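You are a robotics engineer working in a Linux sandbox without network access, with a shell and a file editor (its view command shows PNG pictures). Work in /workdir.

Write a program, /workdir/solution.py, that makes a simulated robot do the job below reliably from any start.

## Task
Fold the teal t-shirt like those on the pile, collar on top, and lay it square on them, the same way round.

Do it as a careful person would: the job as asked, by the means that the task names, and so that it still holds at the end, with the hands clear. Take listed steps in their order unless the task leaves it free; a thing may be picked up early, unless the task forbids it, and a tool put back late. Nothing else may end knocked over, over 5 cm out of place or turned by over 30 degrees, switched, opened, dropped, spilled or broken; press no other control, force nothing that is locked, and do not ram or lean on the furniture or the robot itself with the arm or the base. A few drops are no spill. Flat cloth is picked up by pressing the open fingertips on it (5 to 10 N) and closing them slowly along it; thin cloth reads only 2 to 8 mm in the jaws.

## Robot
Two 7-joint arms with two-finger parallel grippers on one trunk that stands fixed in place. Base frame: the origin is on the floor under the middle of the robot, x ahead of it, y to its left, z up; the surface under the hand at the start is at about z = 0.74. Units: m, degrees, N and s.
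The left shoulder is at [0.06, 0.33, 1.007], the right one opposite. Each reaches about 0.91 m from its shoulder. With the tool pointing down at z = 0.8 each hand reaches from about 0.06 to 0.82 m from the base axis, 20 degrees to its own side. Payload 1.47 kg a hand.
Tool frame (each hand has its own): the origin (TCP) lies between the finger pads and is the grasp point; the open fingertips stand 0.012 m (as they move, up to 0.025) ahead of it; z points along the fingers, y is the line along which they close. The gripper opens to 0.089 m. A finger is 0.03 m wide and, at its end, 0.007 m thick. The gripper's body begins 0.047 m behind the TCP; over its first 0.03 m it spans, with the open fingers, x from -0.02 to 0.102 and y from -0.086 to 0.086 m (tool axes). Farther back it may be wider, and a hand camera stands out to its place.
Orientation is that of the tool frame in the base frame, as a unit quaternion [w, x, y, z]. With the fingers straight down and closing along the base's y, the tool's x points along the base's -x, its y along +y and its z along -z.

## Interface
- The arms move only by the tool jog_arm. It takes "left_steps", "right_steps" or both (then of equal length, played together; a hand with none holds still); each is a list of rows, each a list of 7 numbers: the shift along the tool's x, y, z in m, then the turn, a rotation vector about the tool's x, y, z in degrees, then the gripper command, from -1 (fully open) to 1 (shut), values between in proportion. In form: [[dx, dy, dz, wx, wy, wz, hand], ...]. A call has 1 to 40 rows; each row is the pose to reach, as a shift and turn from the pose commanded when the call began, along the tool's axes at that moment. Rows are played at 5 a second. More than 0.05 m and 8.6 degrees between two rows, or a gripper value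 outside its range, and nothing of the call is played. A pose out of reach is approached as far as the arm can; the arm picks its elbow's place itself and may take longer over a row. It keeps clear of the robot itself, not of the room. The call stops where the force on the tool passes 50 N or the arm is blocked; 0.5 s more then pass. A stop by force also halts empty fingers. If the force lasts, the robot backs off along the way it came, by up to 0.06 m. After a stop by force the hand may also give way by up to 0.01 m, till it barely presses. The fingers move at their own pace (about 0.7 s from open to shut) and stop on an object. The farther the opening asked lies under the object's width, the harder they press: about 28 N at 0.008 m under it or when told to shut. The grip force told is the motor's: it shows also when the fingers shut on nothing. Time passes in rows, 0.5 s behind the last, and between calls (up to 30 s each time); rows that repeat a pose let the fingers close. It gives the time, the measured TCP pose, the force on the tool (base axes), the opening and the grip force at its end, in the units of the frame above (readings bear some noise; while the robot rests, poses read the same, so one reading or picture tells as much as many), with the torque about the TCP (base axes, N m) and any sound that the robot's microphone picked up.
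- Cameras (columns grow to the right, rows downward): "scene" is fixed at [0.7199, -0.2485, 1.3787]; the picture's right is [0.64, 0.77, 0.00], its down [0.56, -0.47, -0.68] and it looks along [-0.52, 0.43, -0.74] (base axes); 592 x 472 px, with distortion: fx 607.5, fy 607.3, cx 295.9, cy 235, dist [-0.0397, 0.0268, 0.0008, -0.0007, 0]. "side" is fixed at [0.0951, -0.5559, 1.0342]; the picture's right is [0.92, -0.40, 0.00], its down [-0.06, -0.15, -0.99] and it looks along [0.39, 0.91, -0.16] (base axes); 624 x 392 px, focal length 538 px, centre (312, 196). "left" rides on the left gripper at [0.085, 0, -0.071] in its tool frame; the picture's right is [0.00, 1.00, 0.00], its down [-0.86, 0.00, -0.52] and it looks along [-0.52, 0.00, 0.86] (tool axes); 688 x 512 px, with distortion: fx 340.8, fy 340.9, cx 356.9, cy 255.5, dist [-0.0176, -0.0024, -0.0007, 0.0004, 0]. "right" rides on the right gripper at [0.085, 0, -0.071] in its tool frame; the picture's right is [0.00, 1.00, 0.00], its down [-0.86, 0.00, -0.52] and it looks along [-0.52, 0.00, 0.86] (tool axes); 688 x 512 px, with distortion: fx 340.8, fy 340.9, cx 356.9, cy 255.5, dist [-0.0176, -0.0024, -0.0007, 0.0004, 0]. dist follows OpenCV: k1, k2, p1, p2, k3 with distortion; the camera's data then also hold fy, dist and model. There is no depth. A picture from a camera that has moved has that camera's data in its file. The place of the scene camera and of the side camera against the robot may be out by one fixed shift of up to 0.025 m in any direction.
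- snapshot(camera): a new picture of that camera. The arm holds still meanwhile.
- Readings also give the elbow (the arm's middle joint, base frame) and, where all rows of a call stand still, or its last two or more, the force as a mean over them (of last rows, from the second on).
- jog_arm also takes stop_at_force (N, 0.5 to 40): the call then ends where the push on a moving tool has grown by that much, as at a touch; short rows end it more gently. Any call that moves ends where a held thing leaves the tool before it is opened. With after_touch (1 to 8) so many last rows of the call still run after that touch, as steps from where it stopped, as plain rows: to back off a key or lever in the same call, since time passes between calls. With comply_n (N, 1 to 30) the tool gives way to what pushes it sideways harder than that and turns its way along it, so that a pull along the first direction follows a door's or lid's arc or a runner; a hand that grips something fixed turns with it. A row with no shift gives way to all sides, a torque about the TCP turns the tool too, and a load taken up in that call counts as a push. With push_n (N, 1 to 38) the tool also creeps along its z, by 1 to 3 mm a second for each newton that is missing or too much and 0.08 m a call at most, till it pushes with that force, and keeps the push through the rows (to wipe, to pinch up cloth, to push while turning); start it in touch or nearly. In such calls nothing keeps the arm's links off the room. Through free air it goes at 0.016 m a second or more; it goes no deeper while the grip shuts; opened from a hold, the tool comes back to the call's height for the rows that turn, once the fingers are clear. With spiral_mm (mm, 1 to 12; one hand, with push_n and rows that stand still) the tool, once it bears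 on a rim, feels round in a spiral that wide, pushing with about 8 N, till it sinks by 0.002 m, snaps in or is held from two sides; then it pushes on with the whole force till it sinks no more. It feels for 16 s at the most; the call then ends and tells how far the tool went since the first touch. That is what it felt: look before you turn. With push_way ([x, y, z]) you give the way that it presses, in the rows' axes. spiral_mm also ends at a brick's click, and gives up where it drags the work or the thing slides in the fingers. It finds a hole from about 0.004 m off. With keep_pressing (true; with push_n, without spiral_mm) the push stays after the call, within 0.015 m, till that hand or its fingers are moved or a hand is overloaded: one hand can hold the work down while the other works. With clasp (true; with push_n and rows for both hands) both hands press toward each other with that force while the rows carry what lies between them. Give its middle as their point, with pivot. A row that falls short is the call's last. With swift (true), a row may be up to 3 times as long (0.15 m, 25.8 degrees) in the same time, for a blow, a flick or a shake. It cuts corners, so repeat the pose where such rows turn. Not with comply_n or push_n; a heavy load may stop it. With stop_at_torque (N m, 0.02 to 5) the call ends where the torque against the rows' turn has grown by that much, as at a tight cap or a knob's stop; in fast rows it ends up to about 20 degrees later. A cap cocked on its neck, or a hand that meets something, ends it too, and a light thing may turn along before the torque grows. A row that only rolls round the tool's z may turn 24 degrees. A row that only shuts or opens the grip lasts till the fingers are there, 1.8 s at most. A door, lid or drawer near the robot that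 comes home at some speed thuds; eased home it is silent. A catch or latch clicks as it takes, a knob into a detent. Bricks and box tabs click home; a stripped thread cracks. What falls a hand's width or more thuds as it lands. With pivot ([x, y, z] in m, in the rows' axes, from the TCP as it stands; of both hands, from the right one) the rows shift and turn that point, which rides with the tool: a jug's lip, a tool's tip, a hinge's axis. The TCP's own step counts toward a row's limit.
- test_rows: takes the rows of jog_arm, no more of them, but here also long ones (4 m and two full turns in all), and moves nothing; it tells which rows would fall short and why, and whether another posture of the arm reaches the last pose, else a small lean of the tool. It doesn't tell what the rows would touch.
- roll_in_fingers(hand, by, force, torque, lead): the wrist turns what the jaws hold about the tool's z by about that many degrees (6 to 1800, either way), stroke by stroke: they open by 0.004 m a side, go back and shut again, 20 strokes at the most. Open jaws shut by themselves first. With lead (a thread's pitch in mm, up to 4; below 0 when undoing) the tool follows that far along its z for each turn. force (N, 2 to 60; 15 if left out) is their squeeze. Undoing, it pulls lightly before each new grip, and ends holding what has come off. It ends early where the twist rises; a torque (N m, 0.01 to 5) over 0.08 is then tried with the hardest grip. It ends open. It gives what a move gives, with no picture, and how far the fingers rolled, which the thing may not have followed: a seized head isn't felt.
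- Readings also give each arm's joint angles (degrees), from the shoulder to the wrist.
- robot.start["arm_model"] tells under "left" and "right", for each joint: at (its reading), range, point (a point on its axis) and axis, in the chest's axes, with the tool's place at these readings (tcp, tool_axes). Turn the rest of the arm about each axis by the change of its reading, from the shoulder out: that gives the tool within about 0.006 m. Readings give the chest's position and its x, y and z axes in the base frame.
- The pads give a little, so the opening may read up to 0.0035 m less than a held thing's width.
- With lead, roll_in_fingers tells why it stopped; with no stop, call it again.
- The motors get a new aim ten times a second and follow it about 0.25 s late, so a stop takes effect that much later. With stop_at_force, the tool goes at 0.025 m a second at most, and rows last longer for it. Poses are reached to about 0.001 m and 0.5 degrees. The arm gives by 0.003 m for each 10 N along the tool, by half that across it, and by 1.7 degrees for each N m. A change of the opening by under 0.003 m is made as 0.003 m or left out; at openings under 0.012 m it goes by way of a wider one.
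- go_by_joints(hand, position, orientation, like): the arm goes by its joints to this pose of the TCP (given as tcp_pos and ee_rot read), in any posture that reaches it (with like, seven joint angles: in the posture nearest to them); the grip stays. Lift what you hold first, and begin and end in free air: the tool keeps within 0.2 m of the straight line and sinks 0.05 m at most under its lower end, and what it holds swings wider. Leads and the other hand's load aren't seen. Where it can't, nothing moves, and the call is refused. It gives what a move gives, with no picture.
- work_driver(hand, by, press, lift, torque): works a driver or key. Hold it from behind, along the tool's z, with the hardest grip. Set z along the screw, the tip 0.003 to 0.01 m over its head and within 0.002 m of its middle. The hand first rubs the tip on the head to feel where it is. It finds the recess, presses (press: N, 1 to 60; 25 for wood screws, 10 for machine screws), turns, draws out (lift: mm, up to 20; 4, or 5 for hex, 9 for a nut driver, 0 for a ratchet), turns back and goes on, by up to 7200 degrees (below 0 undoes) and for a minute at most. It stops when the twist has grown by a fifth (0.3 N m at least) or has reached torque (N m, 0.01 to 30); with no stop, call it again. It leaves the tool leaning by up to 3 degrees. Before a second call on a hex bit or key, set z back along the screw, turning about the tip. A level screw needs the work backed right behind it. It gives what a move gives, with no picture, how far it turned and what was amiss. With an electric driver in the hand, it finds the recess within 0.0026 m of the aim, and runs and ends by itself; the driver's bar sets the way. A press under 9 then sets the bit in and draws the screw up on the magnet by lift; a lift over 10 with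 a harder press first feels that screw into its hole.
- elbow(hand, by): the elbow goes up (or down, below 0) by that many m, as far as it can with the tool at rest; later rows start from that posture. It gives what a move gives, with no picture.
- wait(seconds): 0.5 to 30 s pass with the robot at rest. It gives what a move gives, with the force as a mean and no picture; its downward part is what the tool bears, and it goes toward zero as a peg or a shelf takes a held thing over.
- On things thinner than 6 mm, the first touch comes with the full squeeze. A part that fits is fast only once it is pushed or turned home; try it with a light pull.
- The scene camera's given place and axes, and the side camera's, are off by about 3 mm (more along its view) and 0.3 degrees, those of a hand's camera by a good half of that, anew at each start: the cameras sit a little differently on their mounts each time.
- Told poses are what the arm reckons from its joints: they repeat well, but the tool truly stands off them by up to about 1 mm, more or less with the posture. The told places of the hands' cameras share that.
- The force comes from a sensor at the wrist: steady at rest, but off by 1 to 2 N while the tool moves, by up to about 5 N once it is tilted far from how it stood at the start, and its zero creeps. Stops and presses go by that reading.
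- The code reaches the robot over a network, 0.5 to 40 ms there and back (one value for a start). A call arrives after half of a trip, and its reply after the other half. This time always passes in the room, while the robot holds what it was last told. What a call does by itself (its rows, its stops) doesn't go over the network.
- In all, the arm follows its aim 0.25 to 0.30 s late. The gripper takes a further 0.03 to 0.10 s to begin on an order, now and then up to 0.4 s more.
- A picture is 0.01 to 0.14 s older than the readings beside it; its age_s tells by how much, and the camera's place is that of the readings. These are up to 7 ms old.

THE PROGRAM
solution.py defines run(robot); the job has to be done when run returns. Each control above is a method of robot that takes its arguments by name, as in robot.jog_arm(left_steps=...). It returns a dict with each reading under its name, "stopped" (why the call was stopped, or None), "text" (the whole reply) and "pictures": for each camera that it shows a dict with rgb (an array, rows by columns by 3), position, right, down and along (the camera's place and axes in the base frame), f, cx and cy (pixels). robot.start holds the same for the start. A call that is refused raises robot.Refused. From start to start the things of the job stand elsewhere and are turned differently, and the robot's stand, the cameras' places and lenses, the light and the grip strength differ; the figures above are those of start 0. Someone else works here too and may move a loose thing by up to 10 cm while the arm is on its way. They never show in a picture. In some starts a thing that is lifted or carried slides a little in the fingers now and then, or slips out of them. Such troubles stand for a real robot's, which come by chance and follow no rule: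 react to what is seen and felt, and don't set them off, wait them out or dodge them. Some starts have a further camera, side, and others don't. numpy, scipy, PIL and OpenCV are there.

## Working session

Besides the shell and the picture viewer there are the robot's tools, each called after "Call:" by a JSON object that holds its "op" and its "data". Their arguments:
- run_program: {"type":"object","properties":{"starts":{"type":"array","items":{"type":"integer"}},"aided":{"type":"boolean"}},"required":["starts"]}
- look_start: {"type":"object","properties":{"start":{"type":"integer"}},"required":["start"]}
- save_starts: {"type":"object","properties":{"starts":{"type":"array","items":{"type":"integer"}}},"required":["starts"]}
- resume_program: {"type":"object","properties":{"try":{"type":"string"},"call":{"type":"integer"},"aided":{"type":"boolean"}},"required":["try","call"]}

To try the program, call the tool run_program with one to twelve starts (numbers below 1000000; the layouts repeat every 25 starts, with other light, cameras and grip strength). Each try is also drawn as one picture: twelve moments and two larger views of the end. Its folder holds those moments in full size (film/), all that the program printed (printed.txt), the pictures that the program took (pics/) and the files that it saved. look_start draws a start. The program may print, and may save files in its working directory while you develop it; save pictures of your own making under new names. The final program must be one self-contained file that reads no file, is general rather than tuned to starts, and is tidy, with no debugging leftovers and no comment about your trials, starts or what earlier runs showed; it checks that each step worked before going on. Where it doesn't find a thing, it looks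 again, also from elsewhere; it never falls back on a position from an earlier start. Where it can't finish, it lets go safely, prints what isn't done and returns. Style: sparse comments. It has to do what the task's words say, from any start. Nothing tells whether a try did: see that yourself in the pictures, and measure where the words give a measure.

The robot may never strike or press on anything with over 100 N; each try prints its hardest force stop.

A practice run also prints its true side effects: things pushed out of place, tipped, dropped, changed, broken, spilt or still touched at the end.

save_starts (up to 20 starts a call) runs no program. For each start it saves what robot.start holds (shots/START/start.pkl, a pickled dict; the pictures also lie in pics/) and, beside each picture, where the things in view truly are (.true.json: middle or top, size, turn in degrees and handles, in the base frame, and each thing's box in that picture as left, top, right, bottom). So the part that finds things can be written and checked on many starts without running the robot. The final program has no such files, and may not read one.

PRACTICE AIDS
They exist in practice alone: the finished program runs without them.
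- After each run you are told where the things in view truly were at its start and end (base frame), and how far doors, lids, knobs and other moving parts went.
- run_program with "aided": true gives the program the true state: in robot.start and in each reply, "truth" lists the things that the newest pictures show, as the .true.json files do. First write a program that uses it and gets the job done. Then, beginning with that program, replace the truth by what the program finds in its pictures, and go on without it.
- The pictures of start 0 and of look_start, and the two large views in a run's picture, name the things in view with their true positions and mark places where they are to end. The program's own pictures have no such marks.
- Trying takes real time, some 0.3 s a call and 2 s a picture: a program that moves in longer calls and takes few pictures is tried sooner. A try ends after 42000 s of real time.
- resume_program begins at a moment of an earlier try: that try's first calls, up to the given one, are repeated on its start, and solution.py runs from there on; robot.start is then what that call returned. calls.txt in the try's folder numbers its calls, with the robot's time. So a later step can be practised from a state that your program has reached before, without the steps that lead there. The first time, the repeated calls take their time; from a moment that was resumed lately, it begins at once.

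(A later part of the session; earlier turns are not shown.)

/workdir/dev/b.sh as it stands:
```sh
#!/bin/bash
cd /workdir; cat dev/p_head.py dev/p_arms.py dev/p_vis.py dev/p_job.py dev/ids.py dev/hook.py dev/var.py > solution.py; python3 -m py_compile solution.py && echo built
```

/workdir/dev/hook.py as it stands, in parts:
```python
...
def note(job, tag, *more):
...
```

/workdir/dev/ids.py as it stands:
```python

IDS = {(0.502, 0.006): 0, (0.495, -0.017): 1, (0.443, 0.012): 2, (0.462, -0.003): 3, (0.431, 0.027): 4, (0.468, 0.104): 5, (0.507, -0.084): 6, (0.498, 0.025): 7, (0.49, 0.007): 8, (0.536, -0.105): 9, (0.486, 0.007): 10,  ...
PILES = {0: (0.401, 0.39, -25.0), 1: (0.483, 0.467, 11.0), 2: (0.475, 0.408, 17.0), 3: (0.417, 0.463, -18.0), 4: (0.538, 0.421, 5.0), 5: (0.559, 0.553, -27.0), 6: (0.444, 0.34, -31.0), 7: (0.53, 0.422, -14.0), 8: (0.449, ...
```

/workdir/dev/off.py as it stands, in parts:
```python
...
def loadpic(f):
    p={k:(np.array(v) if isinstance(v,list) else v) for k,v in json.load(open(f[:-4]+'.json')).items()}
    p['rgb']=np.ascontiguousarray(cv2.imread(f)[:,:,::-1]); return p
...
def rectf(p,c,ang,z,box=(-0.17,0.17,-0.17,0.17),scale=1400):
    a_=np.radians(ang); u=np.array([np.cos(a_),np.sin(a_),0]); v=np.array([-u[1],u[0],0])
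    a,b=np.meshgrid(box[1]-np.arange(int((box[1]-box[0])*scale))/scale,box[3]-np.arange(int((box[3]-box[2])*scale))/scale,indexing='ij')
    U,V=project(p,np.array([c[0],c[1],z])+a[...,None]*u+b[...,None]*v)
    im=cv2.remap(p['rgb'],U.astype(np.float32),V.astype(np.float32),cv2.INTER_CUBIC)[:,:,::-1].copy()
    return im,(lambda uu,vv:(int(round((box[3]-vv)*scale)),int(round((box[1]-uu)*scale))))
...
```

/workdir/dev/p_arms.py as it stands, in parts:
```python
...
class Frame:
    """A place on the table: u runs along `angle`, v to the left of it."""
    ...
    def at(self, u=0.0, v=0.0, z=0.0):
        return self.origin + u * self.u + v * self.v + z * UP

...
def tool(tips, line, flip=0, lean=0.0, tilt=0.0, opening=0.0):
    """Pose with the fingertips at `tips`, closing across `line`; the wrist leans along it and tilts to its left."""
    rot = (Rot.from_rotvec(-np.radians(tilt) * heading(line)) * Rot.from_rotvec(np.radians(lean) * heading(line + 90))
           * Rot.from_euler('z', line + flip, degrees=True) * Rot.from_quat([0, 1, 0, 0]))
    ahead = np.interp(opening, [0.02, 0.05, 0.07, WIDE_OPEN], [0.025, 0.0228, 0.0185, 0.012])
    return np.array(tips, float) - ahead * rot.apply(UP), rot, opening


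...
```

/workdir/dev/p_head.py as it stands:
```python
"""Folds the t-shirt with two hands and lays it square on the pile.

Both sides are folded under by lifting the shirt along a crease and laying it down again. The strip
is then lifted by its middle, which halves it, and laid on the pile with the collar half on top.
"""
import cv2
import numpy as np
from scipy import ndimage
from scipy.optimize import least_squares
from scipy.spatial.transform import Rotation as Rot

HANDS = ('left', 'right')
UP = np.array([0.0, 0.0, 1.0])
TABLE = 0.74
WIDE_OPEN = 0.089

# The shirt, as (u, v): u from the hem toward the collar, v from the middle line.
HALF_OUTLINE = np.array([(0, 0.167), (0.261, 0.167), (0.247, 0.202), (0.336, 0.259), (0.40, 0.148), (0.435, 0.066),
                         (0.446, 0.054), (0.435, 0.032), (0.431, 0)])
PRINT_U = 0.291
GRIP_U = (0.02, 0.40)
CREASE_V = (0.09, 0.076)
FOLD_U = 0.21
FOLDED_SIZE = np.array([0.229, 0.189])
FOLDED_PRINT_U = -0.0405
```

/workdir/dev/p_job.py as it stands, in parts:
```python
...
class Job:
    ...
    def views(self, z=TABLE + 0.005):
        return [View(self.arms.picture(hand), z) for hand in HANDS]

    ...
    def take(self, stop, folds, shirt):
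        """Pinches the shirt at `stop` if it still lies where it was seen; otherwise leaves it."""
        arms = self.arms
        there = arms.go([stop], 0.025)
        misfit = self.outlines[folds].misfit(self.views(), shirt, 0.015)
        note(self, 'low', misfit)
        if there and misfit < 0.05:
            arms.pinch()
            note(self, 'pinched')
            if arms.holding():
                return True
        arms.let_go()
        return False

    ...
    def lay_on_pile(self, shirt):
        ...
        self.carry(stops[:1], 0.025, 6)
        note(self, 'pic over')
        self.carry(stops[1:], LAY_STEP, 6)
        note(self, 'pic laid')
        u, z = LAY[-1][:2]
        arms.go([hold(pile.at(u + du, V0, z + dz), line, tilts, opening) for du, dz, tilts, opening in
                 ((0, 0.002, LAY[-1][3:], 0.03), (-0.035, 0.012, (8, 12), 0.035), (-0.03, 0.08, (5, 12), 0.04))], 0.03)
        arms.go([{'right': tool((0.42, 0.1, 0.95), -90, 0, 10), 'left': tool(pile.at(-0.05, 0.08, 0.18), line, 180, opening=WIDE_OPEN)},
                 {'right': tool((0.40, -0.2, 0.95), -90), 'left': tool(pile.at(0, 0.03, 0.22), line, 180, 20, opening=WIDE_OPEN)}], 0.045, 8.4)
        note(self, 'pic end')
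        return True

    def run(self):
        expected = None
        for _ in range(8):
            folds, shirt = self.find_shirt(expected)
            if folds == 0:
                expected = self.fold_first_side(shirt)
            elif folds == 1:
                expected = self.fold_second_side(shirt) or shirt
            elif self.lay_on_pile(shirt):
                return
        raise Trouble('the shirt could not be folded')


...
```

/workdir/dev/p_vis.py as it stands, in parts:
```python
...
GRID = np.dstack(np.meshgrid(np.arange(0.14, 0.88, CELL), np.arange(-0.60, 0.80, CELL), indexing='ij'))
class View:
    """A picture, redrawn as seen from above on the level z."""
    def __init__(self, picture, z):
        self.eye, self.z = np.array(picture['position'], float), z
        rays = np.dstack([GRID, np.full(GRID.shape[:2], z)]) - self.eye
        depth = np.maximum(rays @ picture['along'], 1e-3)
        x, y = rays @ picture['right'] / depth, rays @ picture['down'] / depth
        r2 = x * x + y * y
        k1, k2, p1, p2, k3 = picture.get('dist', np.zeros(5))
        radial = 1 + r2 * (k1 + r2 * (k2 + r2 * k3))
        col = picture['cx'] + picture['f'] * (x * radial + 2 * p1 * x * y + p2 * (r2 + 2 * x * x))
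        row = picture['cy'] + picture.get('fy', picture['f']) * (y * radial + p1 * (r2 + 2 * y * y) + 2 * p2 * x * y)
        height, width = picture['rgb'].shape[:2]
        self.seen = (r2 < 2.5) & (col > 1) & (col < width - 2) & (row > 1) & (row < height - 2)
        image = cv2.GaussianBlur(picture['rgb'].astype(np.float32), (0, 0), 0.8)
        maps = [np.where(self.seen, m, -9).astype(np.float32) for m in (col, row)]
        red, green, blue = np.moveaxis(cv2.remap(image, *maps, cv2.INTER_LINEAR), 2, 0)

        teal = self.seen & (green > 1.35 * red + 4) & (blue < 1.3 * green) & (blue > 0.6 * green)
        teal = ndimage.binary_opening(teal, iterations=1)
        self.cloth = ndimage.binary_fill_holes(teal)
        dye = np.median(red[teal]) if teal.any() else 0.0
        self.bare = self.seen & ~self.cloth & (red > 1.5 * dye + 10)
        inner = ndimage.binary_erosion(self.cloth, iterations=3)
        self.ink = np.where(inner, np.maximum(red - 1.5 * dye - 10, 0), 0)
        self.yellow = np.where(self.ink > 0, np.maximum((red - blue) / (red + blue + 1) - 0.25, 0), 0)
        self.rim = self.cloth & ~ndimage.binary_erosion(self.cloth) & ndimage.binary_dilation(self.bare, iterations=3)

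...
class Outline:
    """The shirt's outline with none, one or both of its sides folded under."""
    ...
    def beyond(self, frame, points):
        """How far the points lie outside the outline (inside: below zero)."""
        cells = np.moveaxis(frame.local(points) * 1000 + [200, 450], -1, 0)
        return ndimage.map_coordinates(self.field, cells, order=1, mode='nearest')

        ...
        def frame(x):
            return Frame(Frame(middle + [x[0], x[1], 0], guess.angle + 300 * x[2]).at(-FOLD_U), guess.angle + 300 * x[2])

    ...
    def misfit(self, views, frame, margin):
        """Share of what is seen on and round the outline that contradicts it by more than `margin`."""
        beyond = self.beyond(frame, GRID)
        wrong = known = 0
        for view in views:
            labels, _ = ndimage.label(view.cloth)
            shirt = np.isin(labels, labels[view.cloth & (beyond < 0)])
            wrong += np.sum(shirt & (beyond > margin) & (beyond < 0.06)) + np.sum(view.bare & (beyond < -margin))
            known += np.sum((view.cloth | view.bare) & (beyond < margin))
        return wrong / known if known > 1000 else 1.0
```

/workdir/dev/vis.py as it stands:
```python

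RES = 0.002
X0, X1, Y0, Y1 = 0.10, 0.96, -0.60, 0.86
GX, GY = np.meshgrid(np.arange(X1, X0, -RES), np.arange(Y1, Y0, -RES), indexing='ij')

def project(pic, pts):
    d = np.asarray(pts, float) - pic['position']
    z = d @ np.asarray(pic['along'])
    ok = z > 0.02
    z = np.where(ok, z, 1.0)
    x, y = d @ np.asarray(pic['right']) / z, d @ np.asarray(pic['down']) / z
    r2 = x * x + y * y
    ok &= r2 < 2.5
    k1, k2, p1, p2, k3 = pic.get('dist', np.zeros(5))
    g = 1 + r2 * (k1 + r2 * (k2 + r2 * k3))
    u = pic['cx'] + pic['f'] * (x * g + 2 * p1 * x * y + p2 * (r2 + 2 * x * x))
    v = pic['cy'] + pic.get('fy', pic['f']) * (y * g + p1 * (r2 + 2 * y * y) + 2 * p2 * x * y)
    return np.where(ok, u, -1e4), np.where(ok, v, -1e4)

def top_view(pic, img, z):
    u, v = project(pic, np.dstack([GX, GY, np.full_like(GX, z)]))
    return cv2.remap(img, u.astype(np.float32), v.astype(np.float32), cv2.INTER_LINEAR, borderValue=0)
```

View /workdir/my/a2.png

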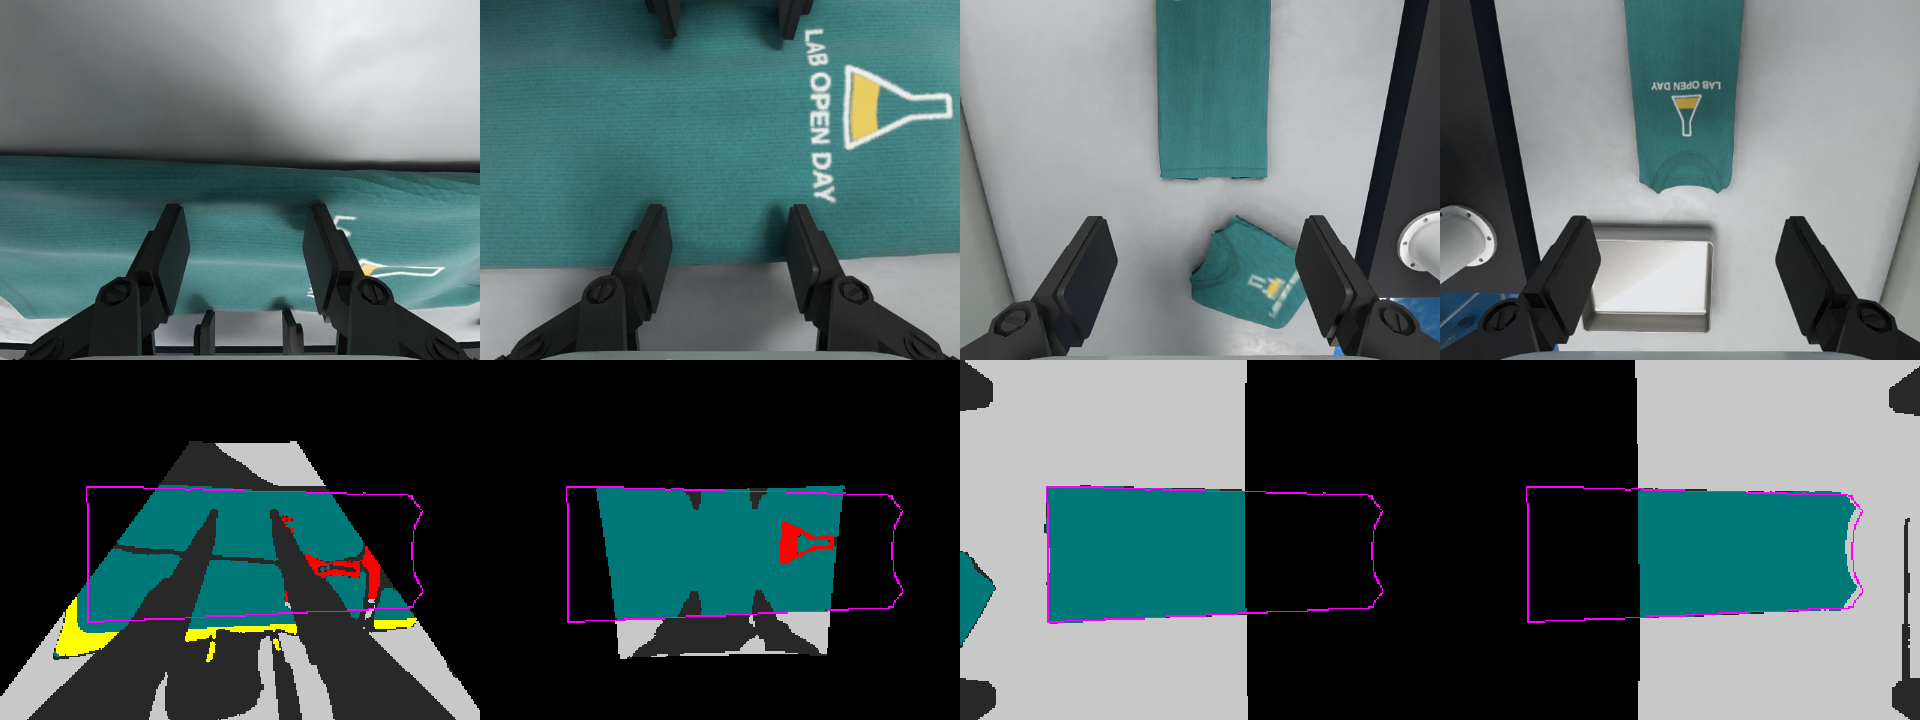

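View /workdir/my/a1.png

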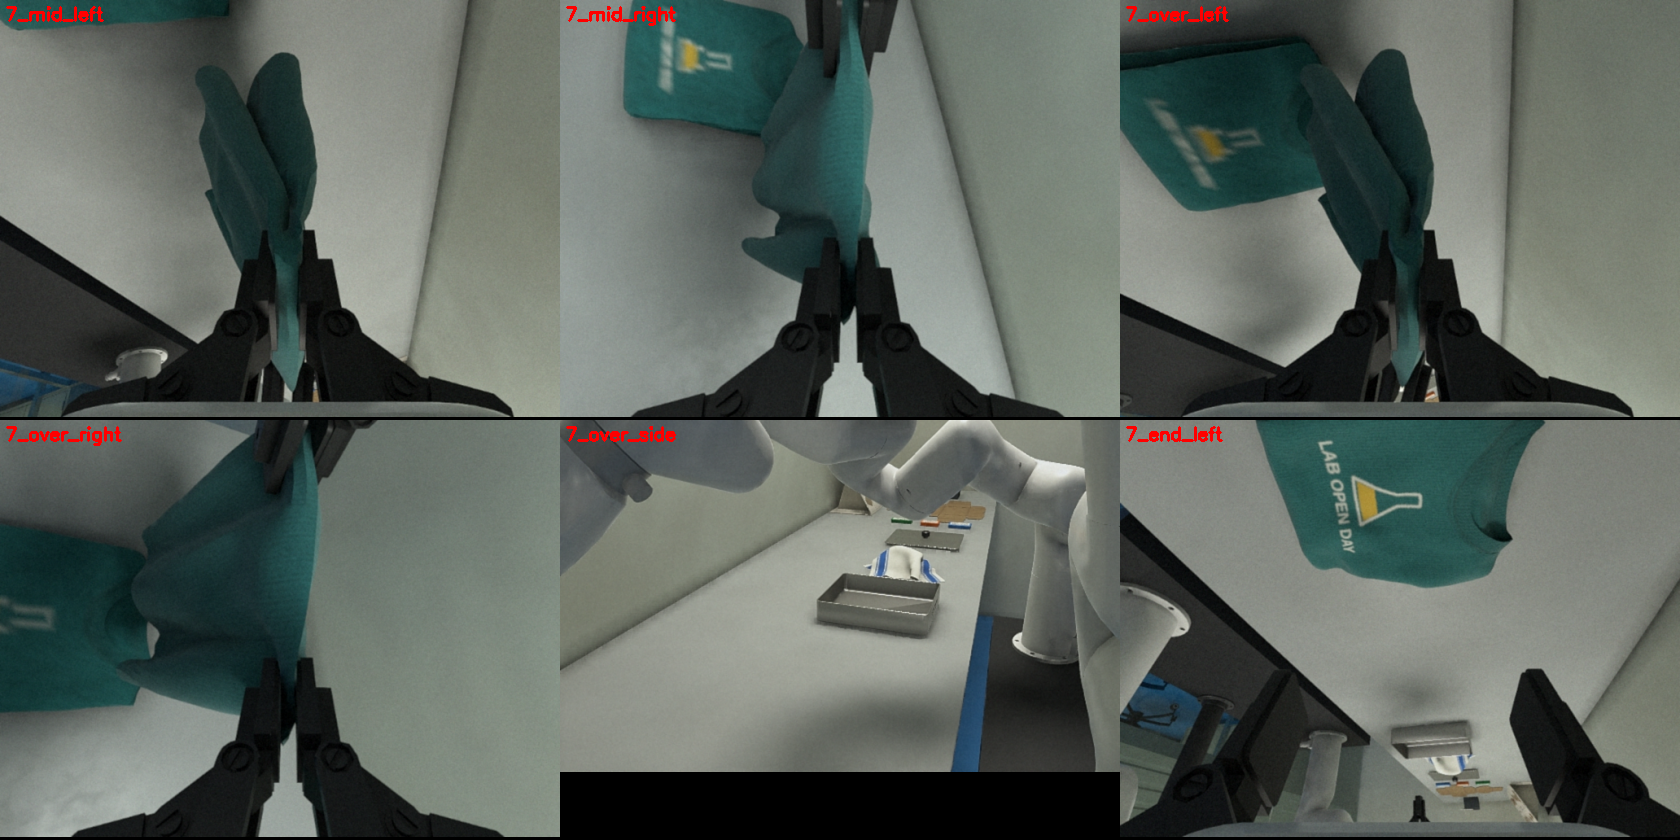

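```bash
cd /workdir; python3 - <<'E'
import re
p='/workdir/dev/p_vis.py'; s=open(p).read()
s=s.replace("""        self.seen = (r2 < 2.5) & (col > 1) & (col < width - 2) & (row > 1) & (row < height - 2)
""","""        self.seen = (r2 < 2.5) & (col > 1) & (col < width - 2) & (row > 1) & (row < height - 2)
        self.seen &= np.linalg.norm(rays[..., :2], axis=2) < -1.4 * rays[..., 2]
""")
s=s.replace("""        beyond = self.beyond(frame, GRID)
        wrong = known = 0""","""        beyond = self.beyond(frame, GRID)
        plain = np.linalg.norm(GRID - frame.at(PRINT_U)[:2], axis=2) > 0.07
        wrong = known = 0""")
s=s.replace("np.sum(view.bare & (beyond < -margin))","np.sum(view.bare & plain & (beyond < -margin))")
open(p,'w').write(s)
p='/workdir/dev/p_job.py'; s=open(p).read()
s=s.replace("misfit = self.outlines[folds].misfit(self.views(), shirt, 0.015)\n        note(self, 'low', misfit)","misfit = self.outlines[folds].misfit(self.views(TABLE + 0.005 + 0.003 * folds), shirt, 0.015)\n        note(self, 'low', misfit)")
s=s.replace("tool(pile.at(0, 0.03, 0.22), line, 180, 20, opening=WIDE_OPEN)","tool(pile.at(0, -0.06, 0.23), line, 180, -20, opening=WIDE_OPEN)")
s=s.replace("for _ in range(8):","for _ in range(5):")
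open(p,'w').write(s)
E
cat > /tmp/v.py <<'E'
import re
exec(open('/workdir/dev/off.py').read()); exec(open('/workdir/dev/ids.py').read())
for f in ('p_head','p_arms','p_vis'): exec(open(f'/workdir/dev/{f}.py').read())
for s in [0,2,3,4,6,9,11,12,18,20,21]:
    L=[l for l in open(f'/workdir/runs/012_start{s}/log.txt') if l.startswith('recog')]; out=[]
    fs=sorted(glob.glob(f'/workdir/runs/012_start{s}/pics/*.png'))[4:]
    for k,idx in enumerate(((2,3),(6,7),(12,13))):
        x=list(map(float,re.search(r'F\(([^)]*)\)',L[k]).group(1).split())); Fr=Frame(x[:3],x[3]); O=Outline(k)
        V=[View(loadpic(fs[i]),0.745+0.003*k) for i in idx]
        out.append(' '.join('%.3f'%O.misfit(V,Frame(Fr.at(*d),Fr.angle),0.012) for d in ((0,0),(0.03,0),(-0.03,0),(0,0.03),(0,-0.03))))
    print(s,' | '.join(out))
E
python3 /tmp/v.py; dev/b.sh
```

```text
0 0.000 0.083 0.111 0.037 0.051 | 0.000 0.104 0.062 0.061 0.044 | 0.000 0.000 0.004 0.091 0.200
2 0.000 0.066 0.097 0.061 0.041 | 0.001 0.109 0.046 0.057 0.047 | 0.004 0.007 0.005 0.102 0.112
3 0.000 0.089 0.110 0.063 0.041 | 0.013 0.109 0.078 0.087 0.001 | 0.000 0.004 0.003 0.120 0.170
4 0.000 0.090 0.078 0.064 0.032 | 0.000 0.100 0.059 0.060 0.039 | 0.000 0.003 0.004 0.113 0.107
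6 0.000 0.077 0.115 0.052 0.046 | 0.009 0.111 0.065 0.082 0.015 | 0.000 0.002 0.004 0.119 0.191
9 0.000 0.101 0.086 0.068 0.027 | 0.000 0.118 0.049 0.055 0.053 | 0.004 0.006 0.010 0.077 0.211
11 0.000 0.088 0.111 0.055 0.043 | 0.003 0.088 0.071 0.077 0.016 | 0.000 0.003 0.003 0.110 0.188
12 0.000 0.103 0.081 0.063 0.037 | 0.000 0.101 0.053 0.066 0.037 | 0.000 0.000 0.004 0.100 0.168
18 0.000 0.095 0.094 0.053 0.035 | 0.015 0.104 0.094 0.084 0.003 | 0.000 0.002 0.003 0.113 0.174
20 0.000 0.099 0.097 0.062 0.031 | 0.000 0.106 0.044 0.075 0.032 | 0.005 0.006 0.007 0.089 0.200
21 0.000 0.092 0.095 0.049 0.041 | 0.000 0.104 0.054 0.067 0.033 | 0.000 0.004 0.003 0.111 0.186
built
```

```bash
cd /workdir; cat > /tmp/v.py <<'E'
import re
exec(open('/workdir/dev/off.py').read()); exec(open('/workdir/dev/ids.py').read())
for f in ('p_head','p_arms','p_vis'): exec(open(f'/workdir/dev/{f}.py').read())
cols=[]
for s in [0,3,18,11,6,12]:
    L=[l for l in open(f'/workdir/runs/012_start{s}/log.txt') if l.startswith('recog')]; ims=[]
    fs=sorted(glob.glob(f'/workdir/runs/012_start{s}/pics/*.png'))[4:]
    for k,idx in ((1,(4,5)),(2,(8,9))):
        x=list(map(float,re.search(r'F\(([^)]*)\)',L[k]).group(1).split())); Fr=Frame(x[:3],x[3]); O=Outline(k)
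        box=(-0.03,0.47,-0.12,0.28)
        a,px=rectf(loadpic(fs[idx[0]]),x,x[3],0.747,box,800); b,_=rectf(loadpic(fs[idx[1]]),x,x[3],0.747,box,800)
        r=px(0.21,0)[1]; a[:r]=b[:r]; a=np.clip(a*1.3,0,255).astype(np.uint8)
        for i,j in zip(*np.nonzero(abs(O.field)<0.0011)):
            if (i+j)%5==0: cv2.circle(a,px(i/1000-0.2,j/1000-0.45),0,(0,0,255))
        cv2.putText(a,str(s),(5,20),0,0.7,(0,0,255),2); ims.append(a)
    cols.append(np.vstack(ims))
cv2.imwrite('/workdir/my/a2.png',np.hstack(cols))
E
python3 /tmp/v.py
```

```text
(no output)
```

View /workdir/my/a2.png

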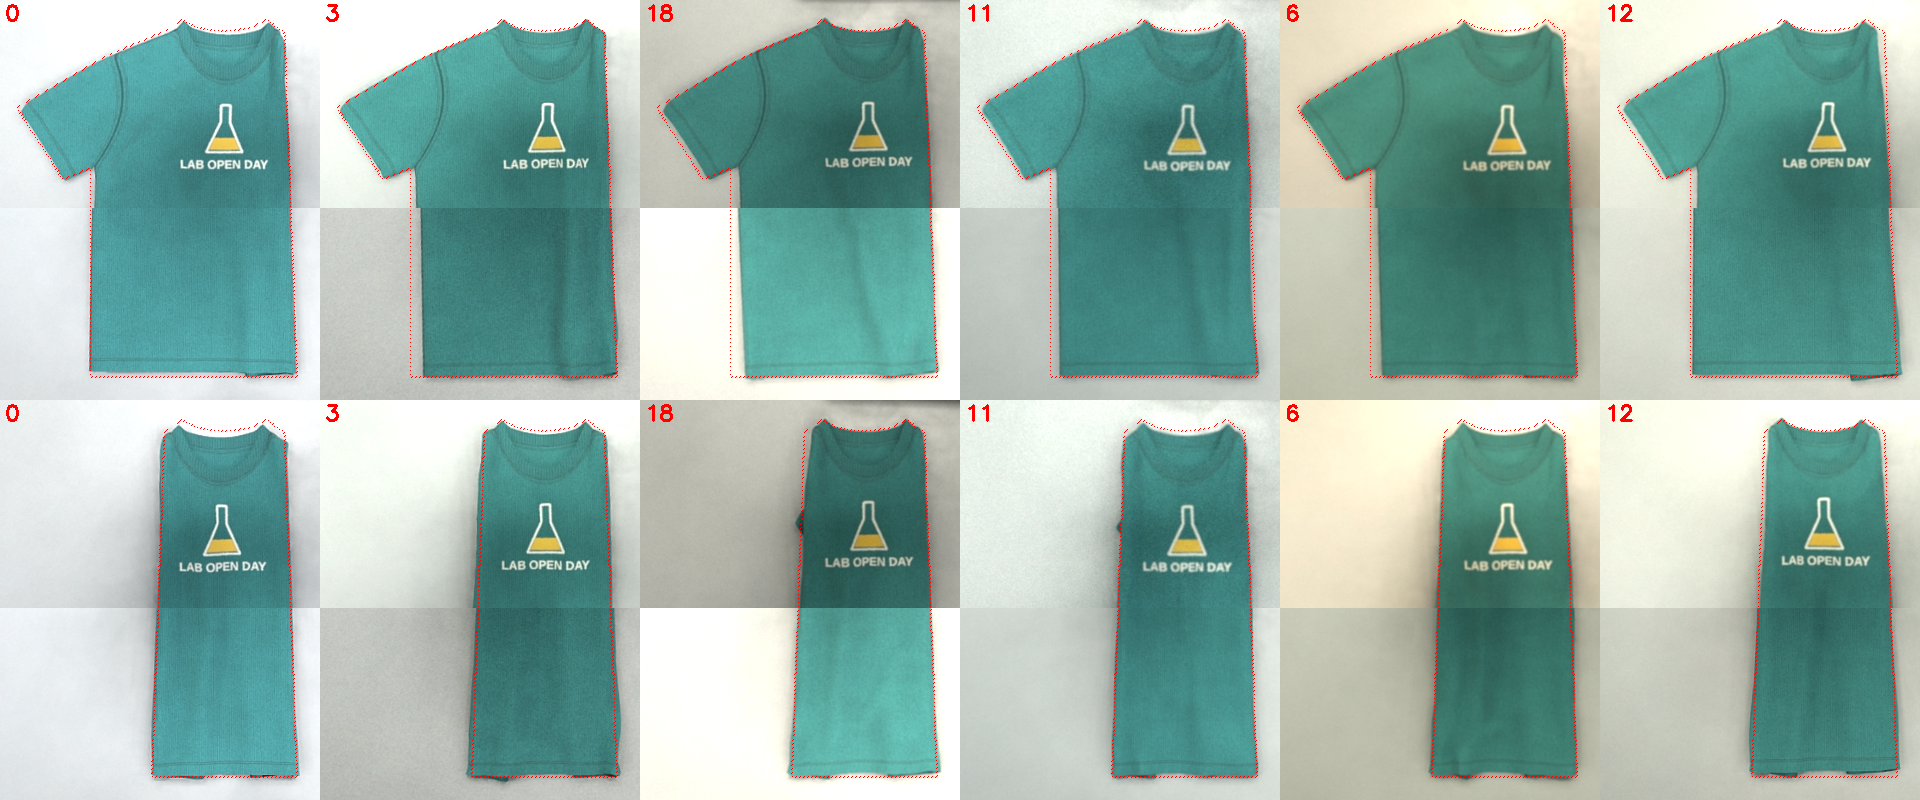

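```bash
cd /workdir; ls; ls dev; cat dev/b.sh; cat dev/p_head.py dev/p_arms.py
```

```text
__pycache__
dev
my
pics
runs
shots
solution.py
start0
b.sh
base.py
base2.py
common.py
d1.py
e1.py
e2.py
e3.py
e4.py
e5.py
e6.py
e7.py
hook.py
ids.py
k1.py
kin.py
lib.py
mk.sh
mock.py
off.py
p_arms.py
p_head.py
p_job.py
p_vis.py
sh.sh
sheet.py
var.py
vis.py
#!/bin/bash
cd /workdir; cat dev/p_head.py dev/p_arms.py dev/p_vis.py dev/p_job.py dev/ids.py dev/hook.py dev/var.py > solution.py; python3 -m py_compile solution.py && echo built
"""Folds the t-shirt with two hands and lays it square on the pile.

Both sides are folded under by lifting the shirt along a crease and laying it down again. The strip
is then lifted by its middle, which halves it, and laid on the pile with the collar half on top.
"""
import cv2
import numpy as np
from scipy import ndimage
from scipy.optimize import least_squares
from scipy.spatial.transform import Rotation as Rot

HANDS = ('left', 'right')
UP = np.array([0.0, 0.0, 1.0])
TABLE = 0.74
WIDE_OPEN = 0.089

# The shirt, as (u, v): u from the hem toward the collar, v from the middle line.
HALF_OUTLINE = np.array([(0, 0.167), (0.261, 0.167), (0.247, 0.202), (0.336, 0.259), (0.40, 0.148), (0.435, 0.066),
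                         (0.446, 0.054), (0.435, 0.032), (0.431, 0)])
PRINT_U = 0.291
GRIP_U = (0.02, 0.40)
CREASE_V = (0.09, 0.076)
FOLD_U = 0.21
FOLDED_SIZE = np.array([0.229, 0.189])
FOLDED_PRINT_U = -0.0405


class Trouble(Exception):
    pass


def heading(angle):
    return np.array([np.cos(np.radians(angle)), np.sin(np.radians(angle)), 0.0])


class Frame:
    """A place on the table: u runs along `angle`, v to the left of it."""

    def __init__(self, origin, angle):
        self.origin, self.angle = np.array(origin, float), float(angle)
        self.u, self.v = heading(angle), heading(angle + 90)

    def at(self, u=0.0, v=0.0, z=0.0):
        return self.origin + u * self.u + v * self.v + z * UP

    def local(self, points):
        return (np.asarray(points)[..., :2] - self.origin[:2]) @ np.array([self.u[:2], self.v[:2]]).T


# ---------------------------------------------------------------- arms

def tool(tips, line, flip=0, lean=0.0, tilt=0.0, opening=0.0):
    """Pose with the fingertips at `tips`, closing across `line`; the wrist leans along it and tilts to its left."""
    rot = (Rot.from_rotvec(-np.radians(tilt) * heading(line)) * Rot.from_rotvec(np.radians(lean) * heading(line + 90))
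           * Rot.from_euler('z', line + flip, degrees=True) * Rot.from_quat([0, 1, 0, 0]))
    ahead = np.interp(opening, [0.02, 0.05, 0.07, WIDE_OPEN], [0.025, 0.0228, 0.0185, 0.012])
    return np.array(tips, float) - ahead * rot.apply(UP), rot, opening


class Arms:
    def __init__(self, robot):
        self.robot, self.state = robot, robot.start
        self.asked = {h: WIDE_OPEN for h in HANDS}

    def pose(self, hand):
        rot = Rot.from_quat(np.roll(self.state[hand + '_ee_rot'], -1))
        return np.array(self.state[hand + '_tcp_pos'], float), rot, self.asked[hand]

    def rows(self, paths):
        steps = {}
        for hand, path in paths.items():
            here, rot, _ = self.pose(hand)
            back = rot.inv()
            steps[hand + '_steps'] = [[*map(float, back.apply(p - here)), *map(float, (back * r).as_rotvec(degrees=True)),
                                       float(np.clip(1 - 2 * w / WIDE_OPEN, -1, 1))] for p, r, w in path]
        return steps

    def can_reach(self, stops):
        return 'every row' in self.robot.test_rows(**self.rows({h: [s[h] for s in stops] for h in stops[0]}))['text']

    def play(self, paths, **options):
        for i in range(0, len(next(iter(paths.values()))), 40):
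            part = {h: path[i:i + 40] for h, path in paths.items()}
            self.state = self.robot.jog_arm(**self.rows(part), **options)
            self.asked.update({h: path[-1][2] for h, path in part.items()})
            if self.state['stopped']:
                return False
        return 'out of reach' not in self.state['text']

    def go(self, stops, step=0.04, turn=7.5):
        """Moves through `stops`, each a dict of poses by hand; tells whether all were reached."""
        last = {h: self.pose(h) for h in stops[0]}
        paths = {h: [] for h in last}
        for stop in stops:
            turns = {h: (last[h][1].inv() * stop[h][1]).as_rotvec() for h in last}
            count = int(np.ceil(max(max(np.linalg.norm(stop[h][0] - last[h][0]) / step,
                                        np.degrees(np.linalg.norm(turns[h])) / turn, 1) for h in last)))
            for h, (p, r, w) in last.items():
                paths[h] += [(p + t * (stop[h][0] - p), r * Rot.from_rotvec(t * turns[h]), w + t * (stop[h][2] - w))
                             for t in np.arange(1, count + 1) / count]
            last = stop
        return self.play(paths)

    def swing(self, hand, pose, like):
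        """Goes through free air to `pose`, in the posture nearest to the joint angles `like`."""
        self.state = self.robot.go_by_joints(hand=hand, position=pose[0].tolist(),
                                             orientation=np.roll(pose[1].as_quat(), 1).tolist(), like=like)

    def pinch(self):
        paths = {}
        for hand in HANDS:
            p, r, w = self.pose(hand)
            paths[hand] = [(p, r, w * part) for part in (1, 1, 1, 0.75, 0.5, 0.25, 0, 0)]
        self.play(paths, push_n=7)

    def tips(self, hand):
        here, rot, _ = self.pose(hand)
        return here + 0.025 * rot.apply(UP)

    def holding(self):
        return all(0.0015 < self.state[hand + '_opening'] < 0.025 for hand in HANDS)

    def let_go(self):
        poses = {hand: self.pose(hand) for hand in HANDS}
        self.go([{h: (p + lift * UP, r, 0.05) for h, (p, r, _) in poses.items()} for lift in (0.003, 0.01, 0.12)])

    def picture(self, camera):
        return self.robot.snapshot(camera=camera)['pictures'][camera]
```

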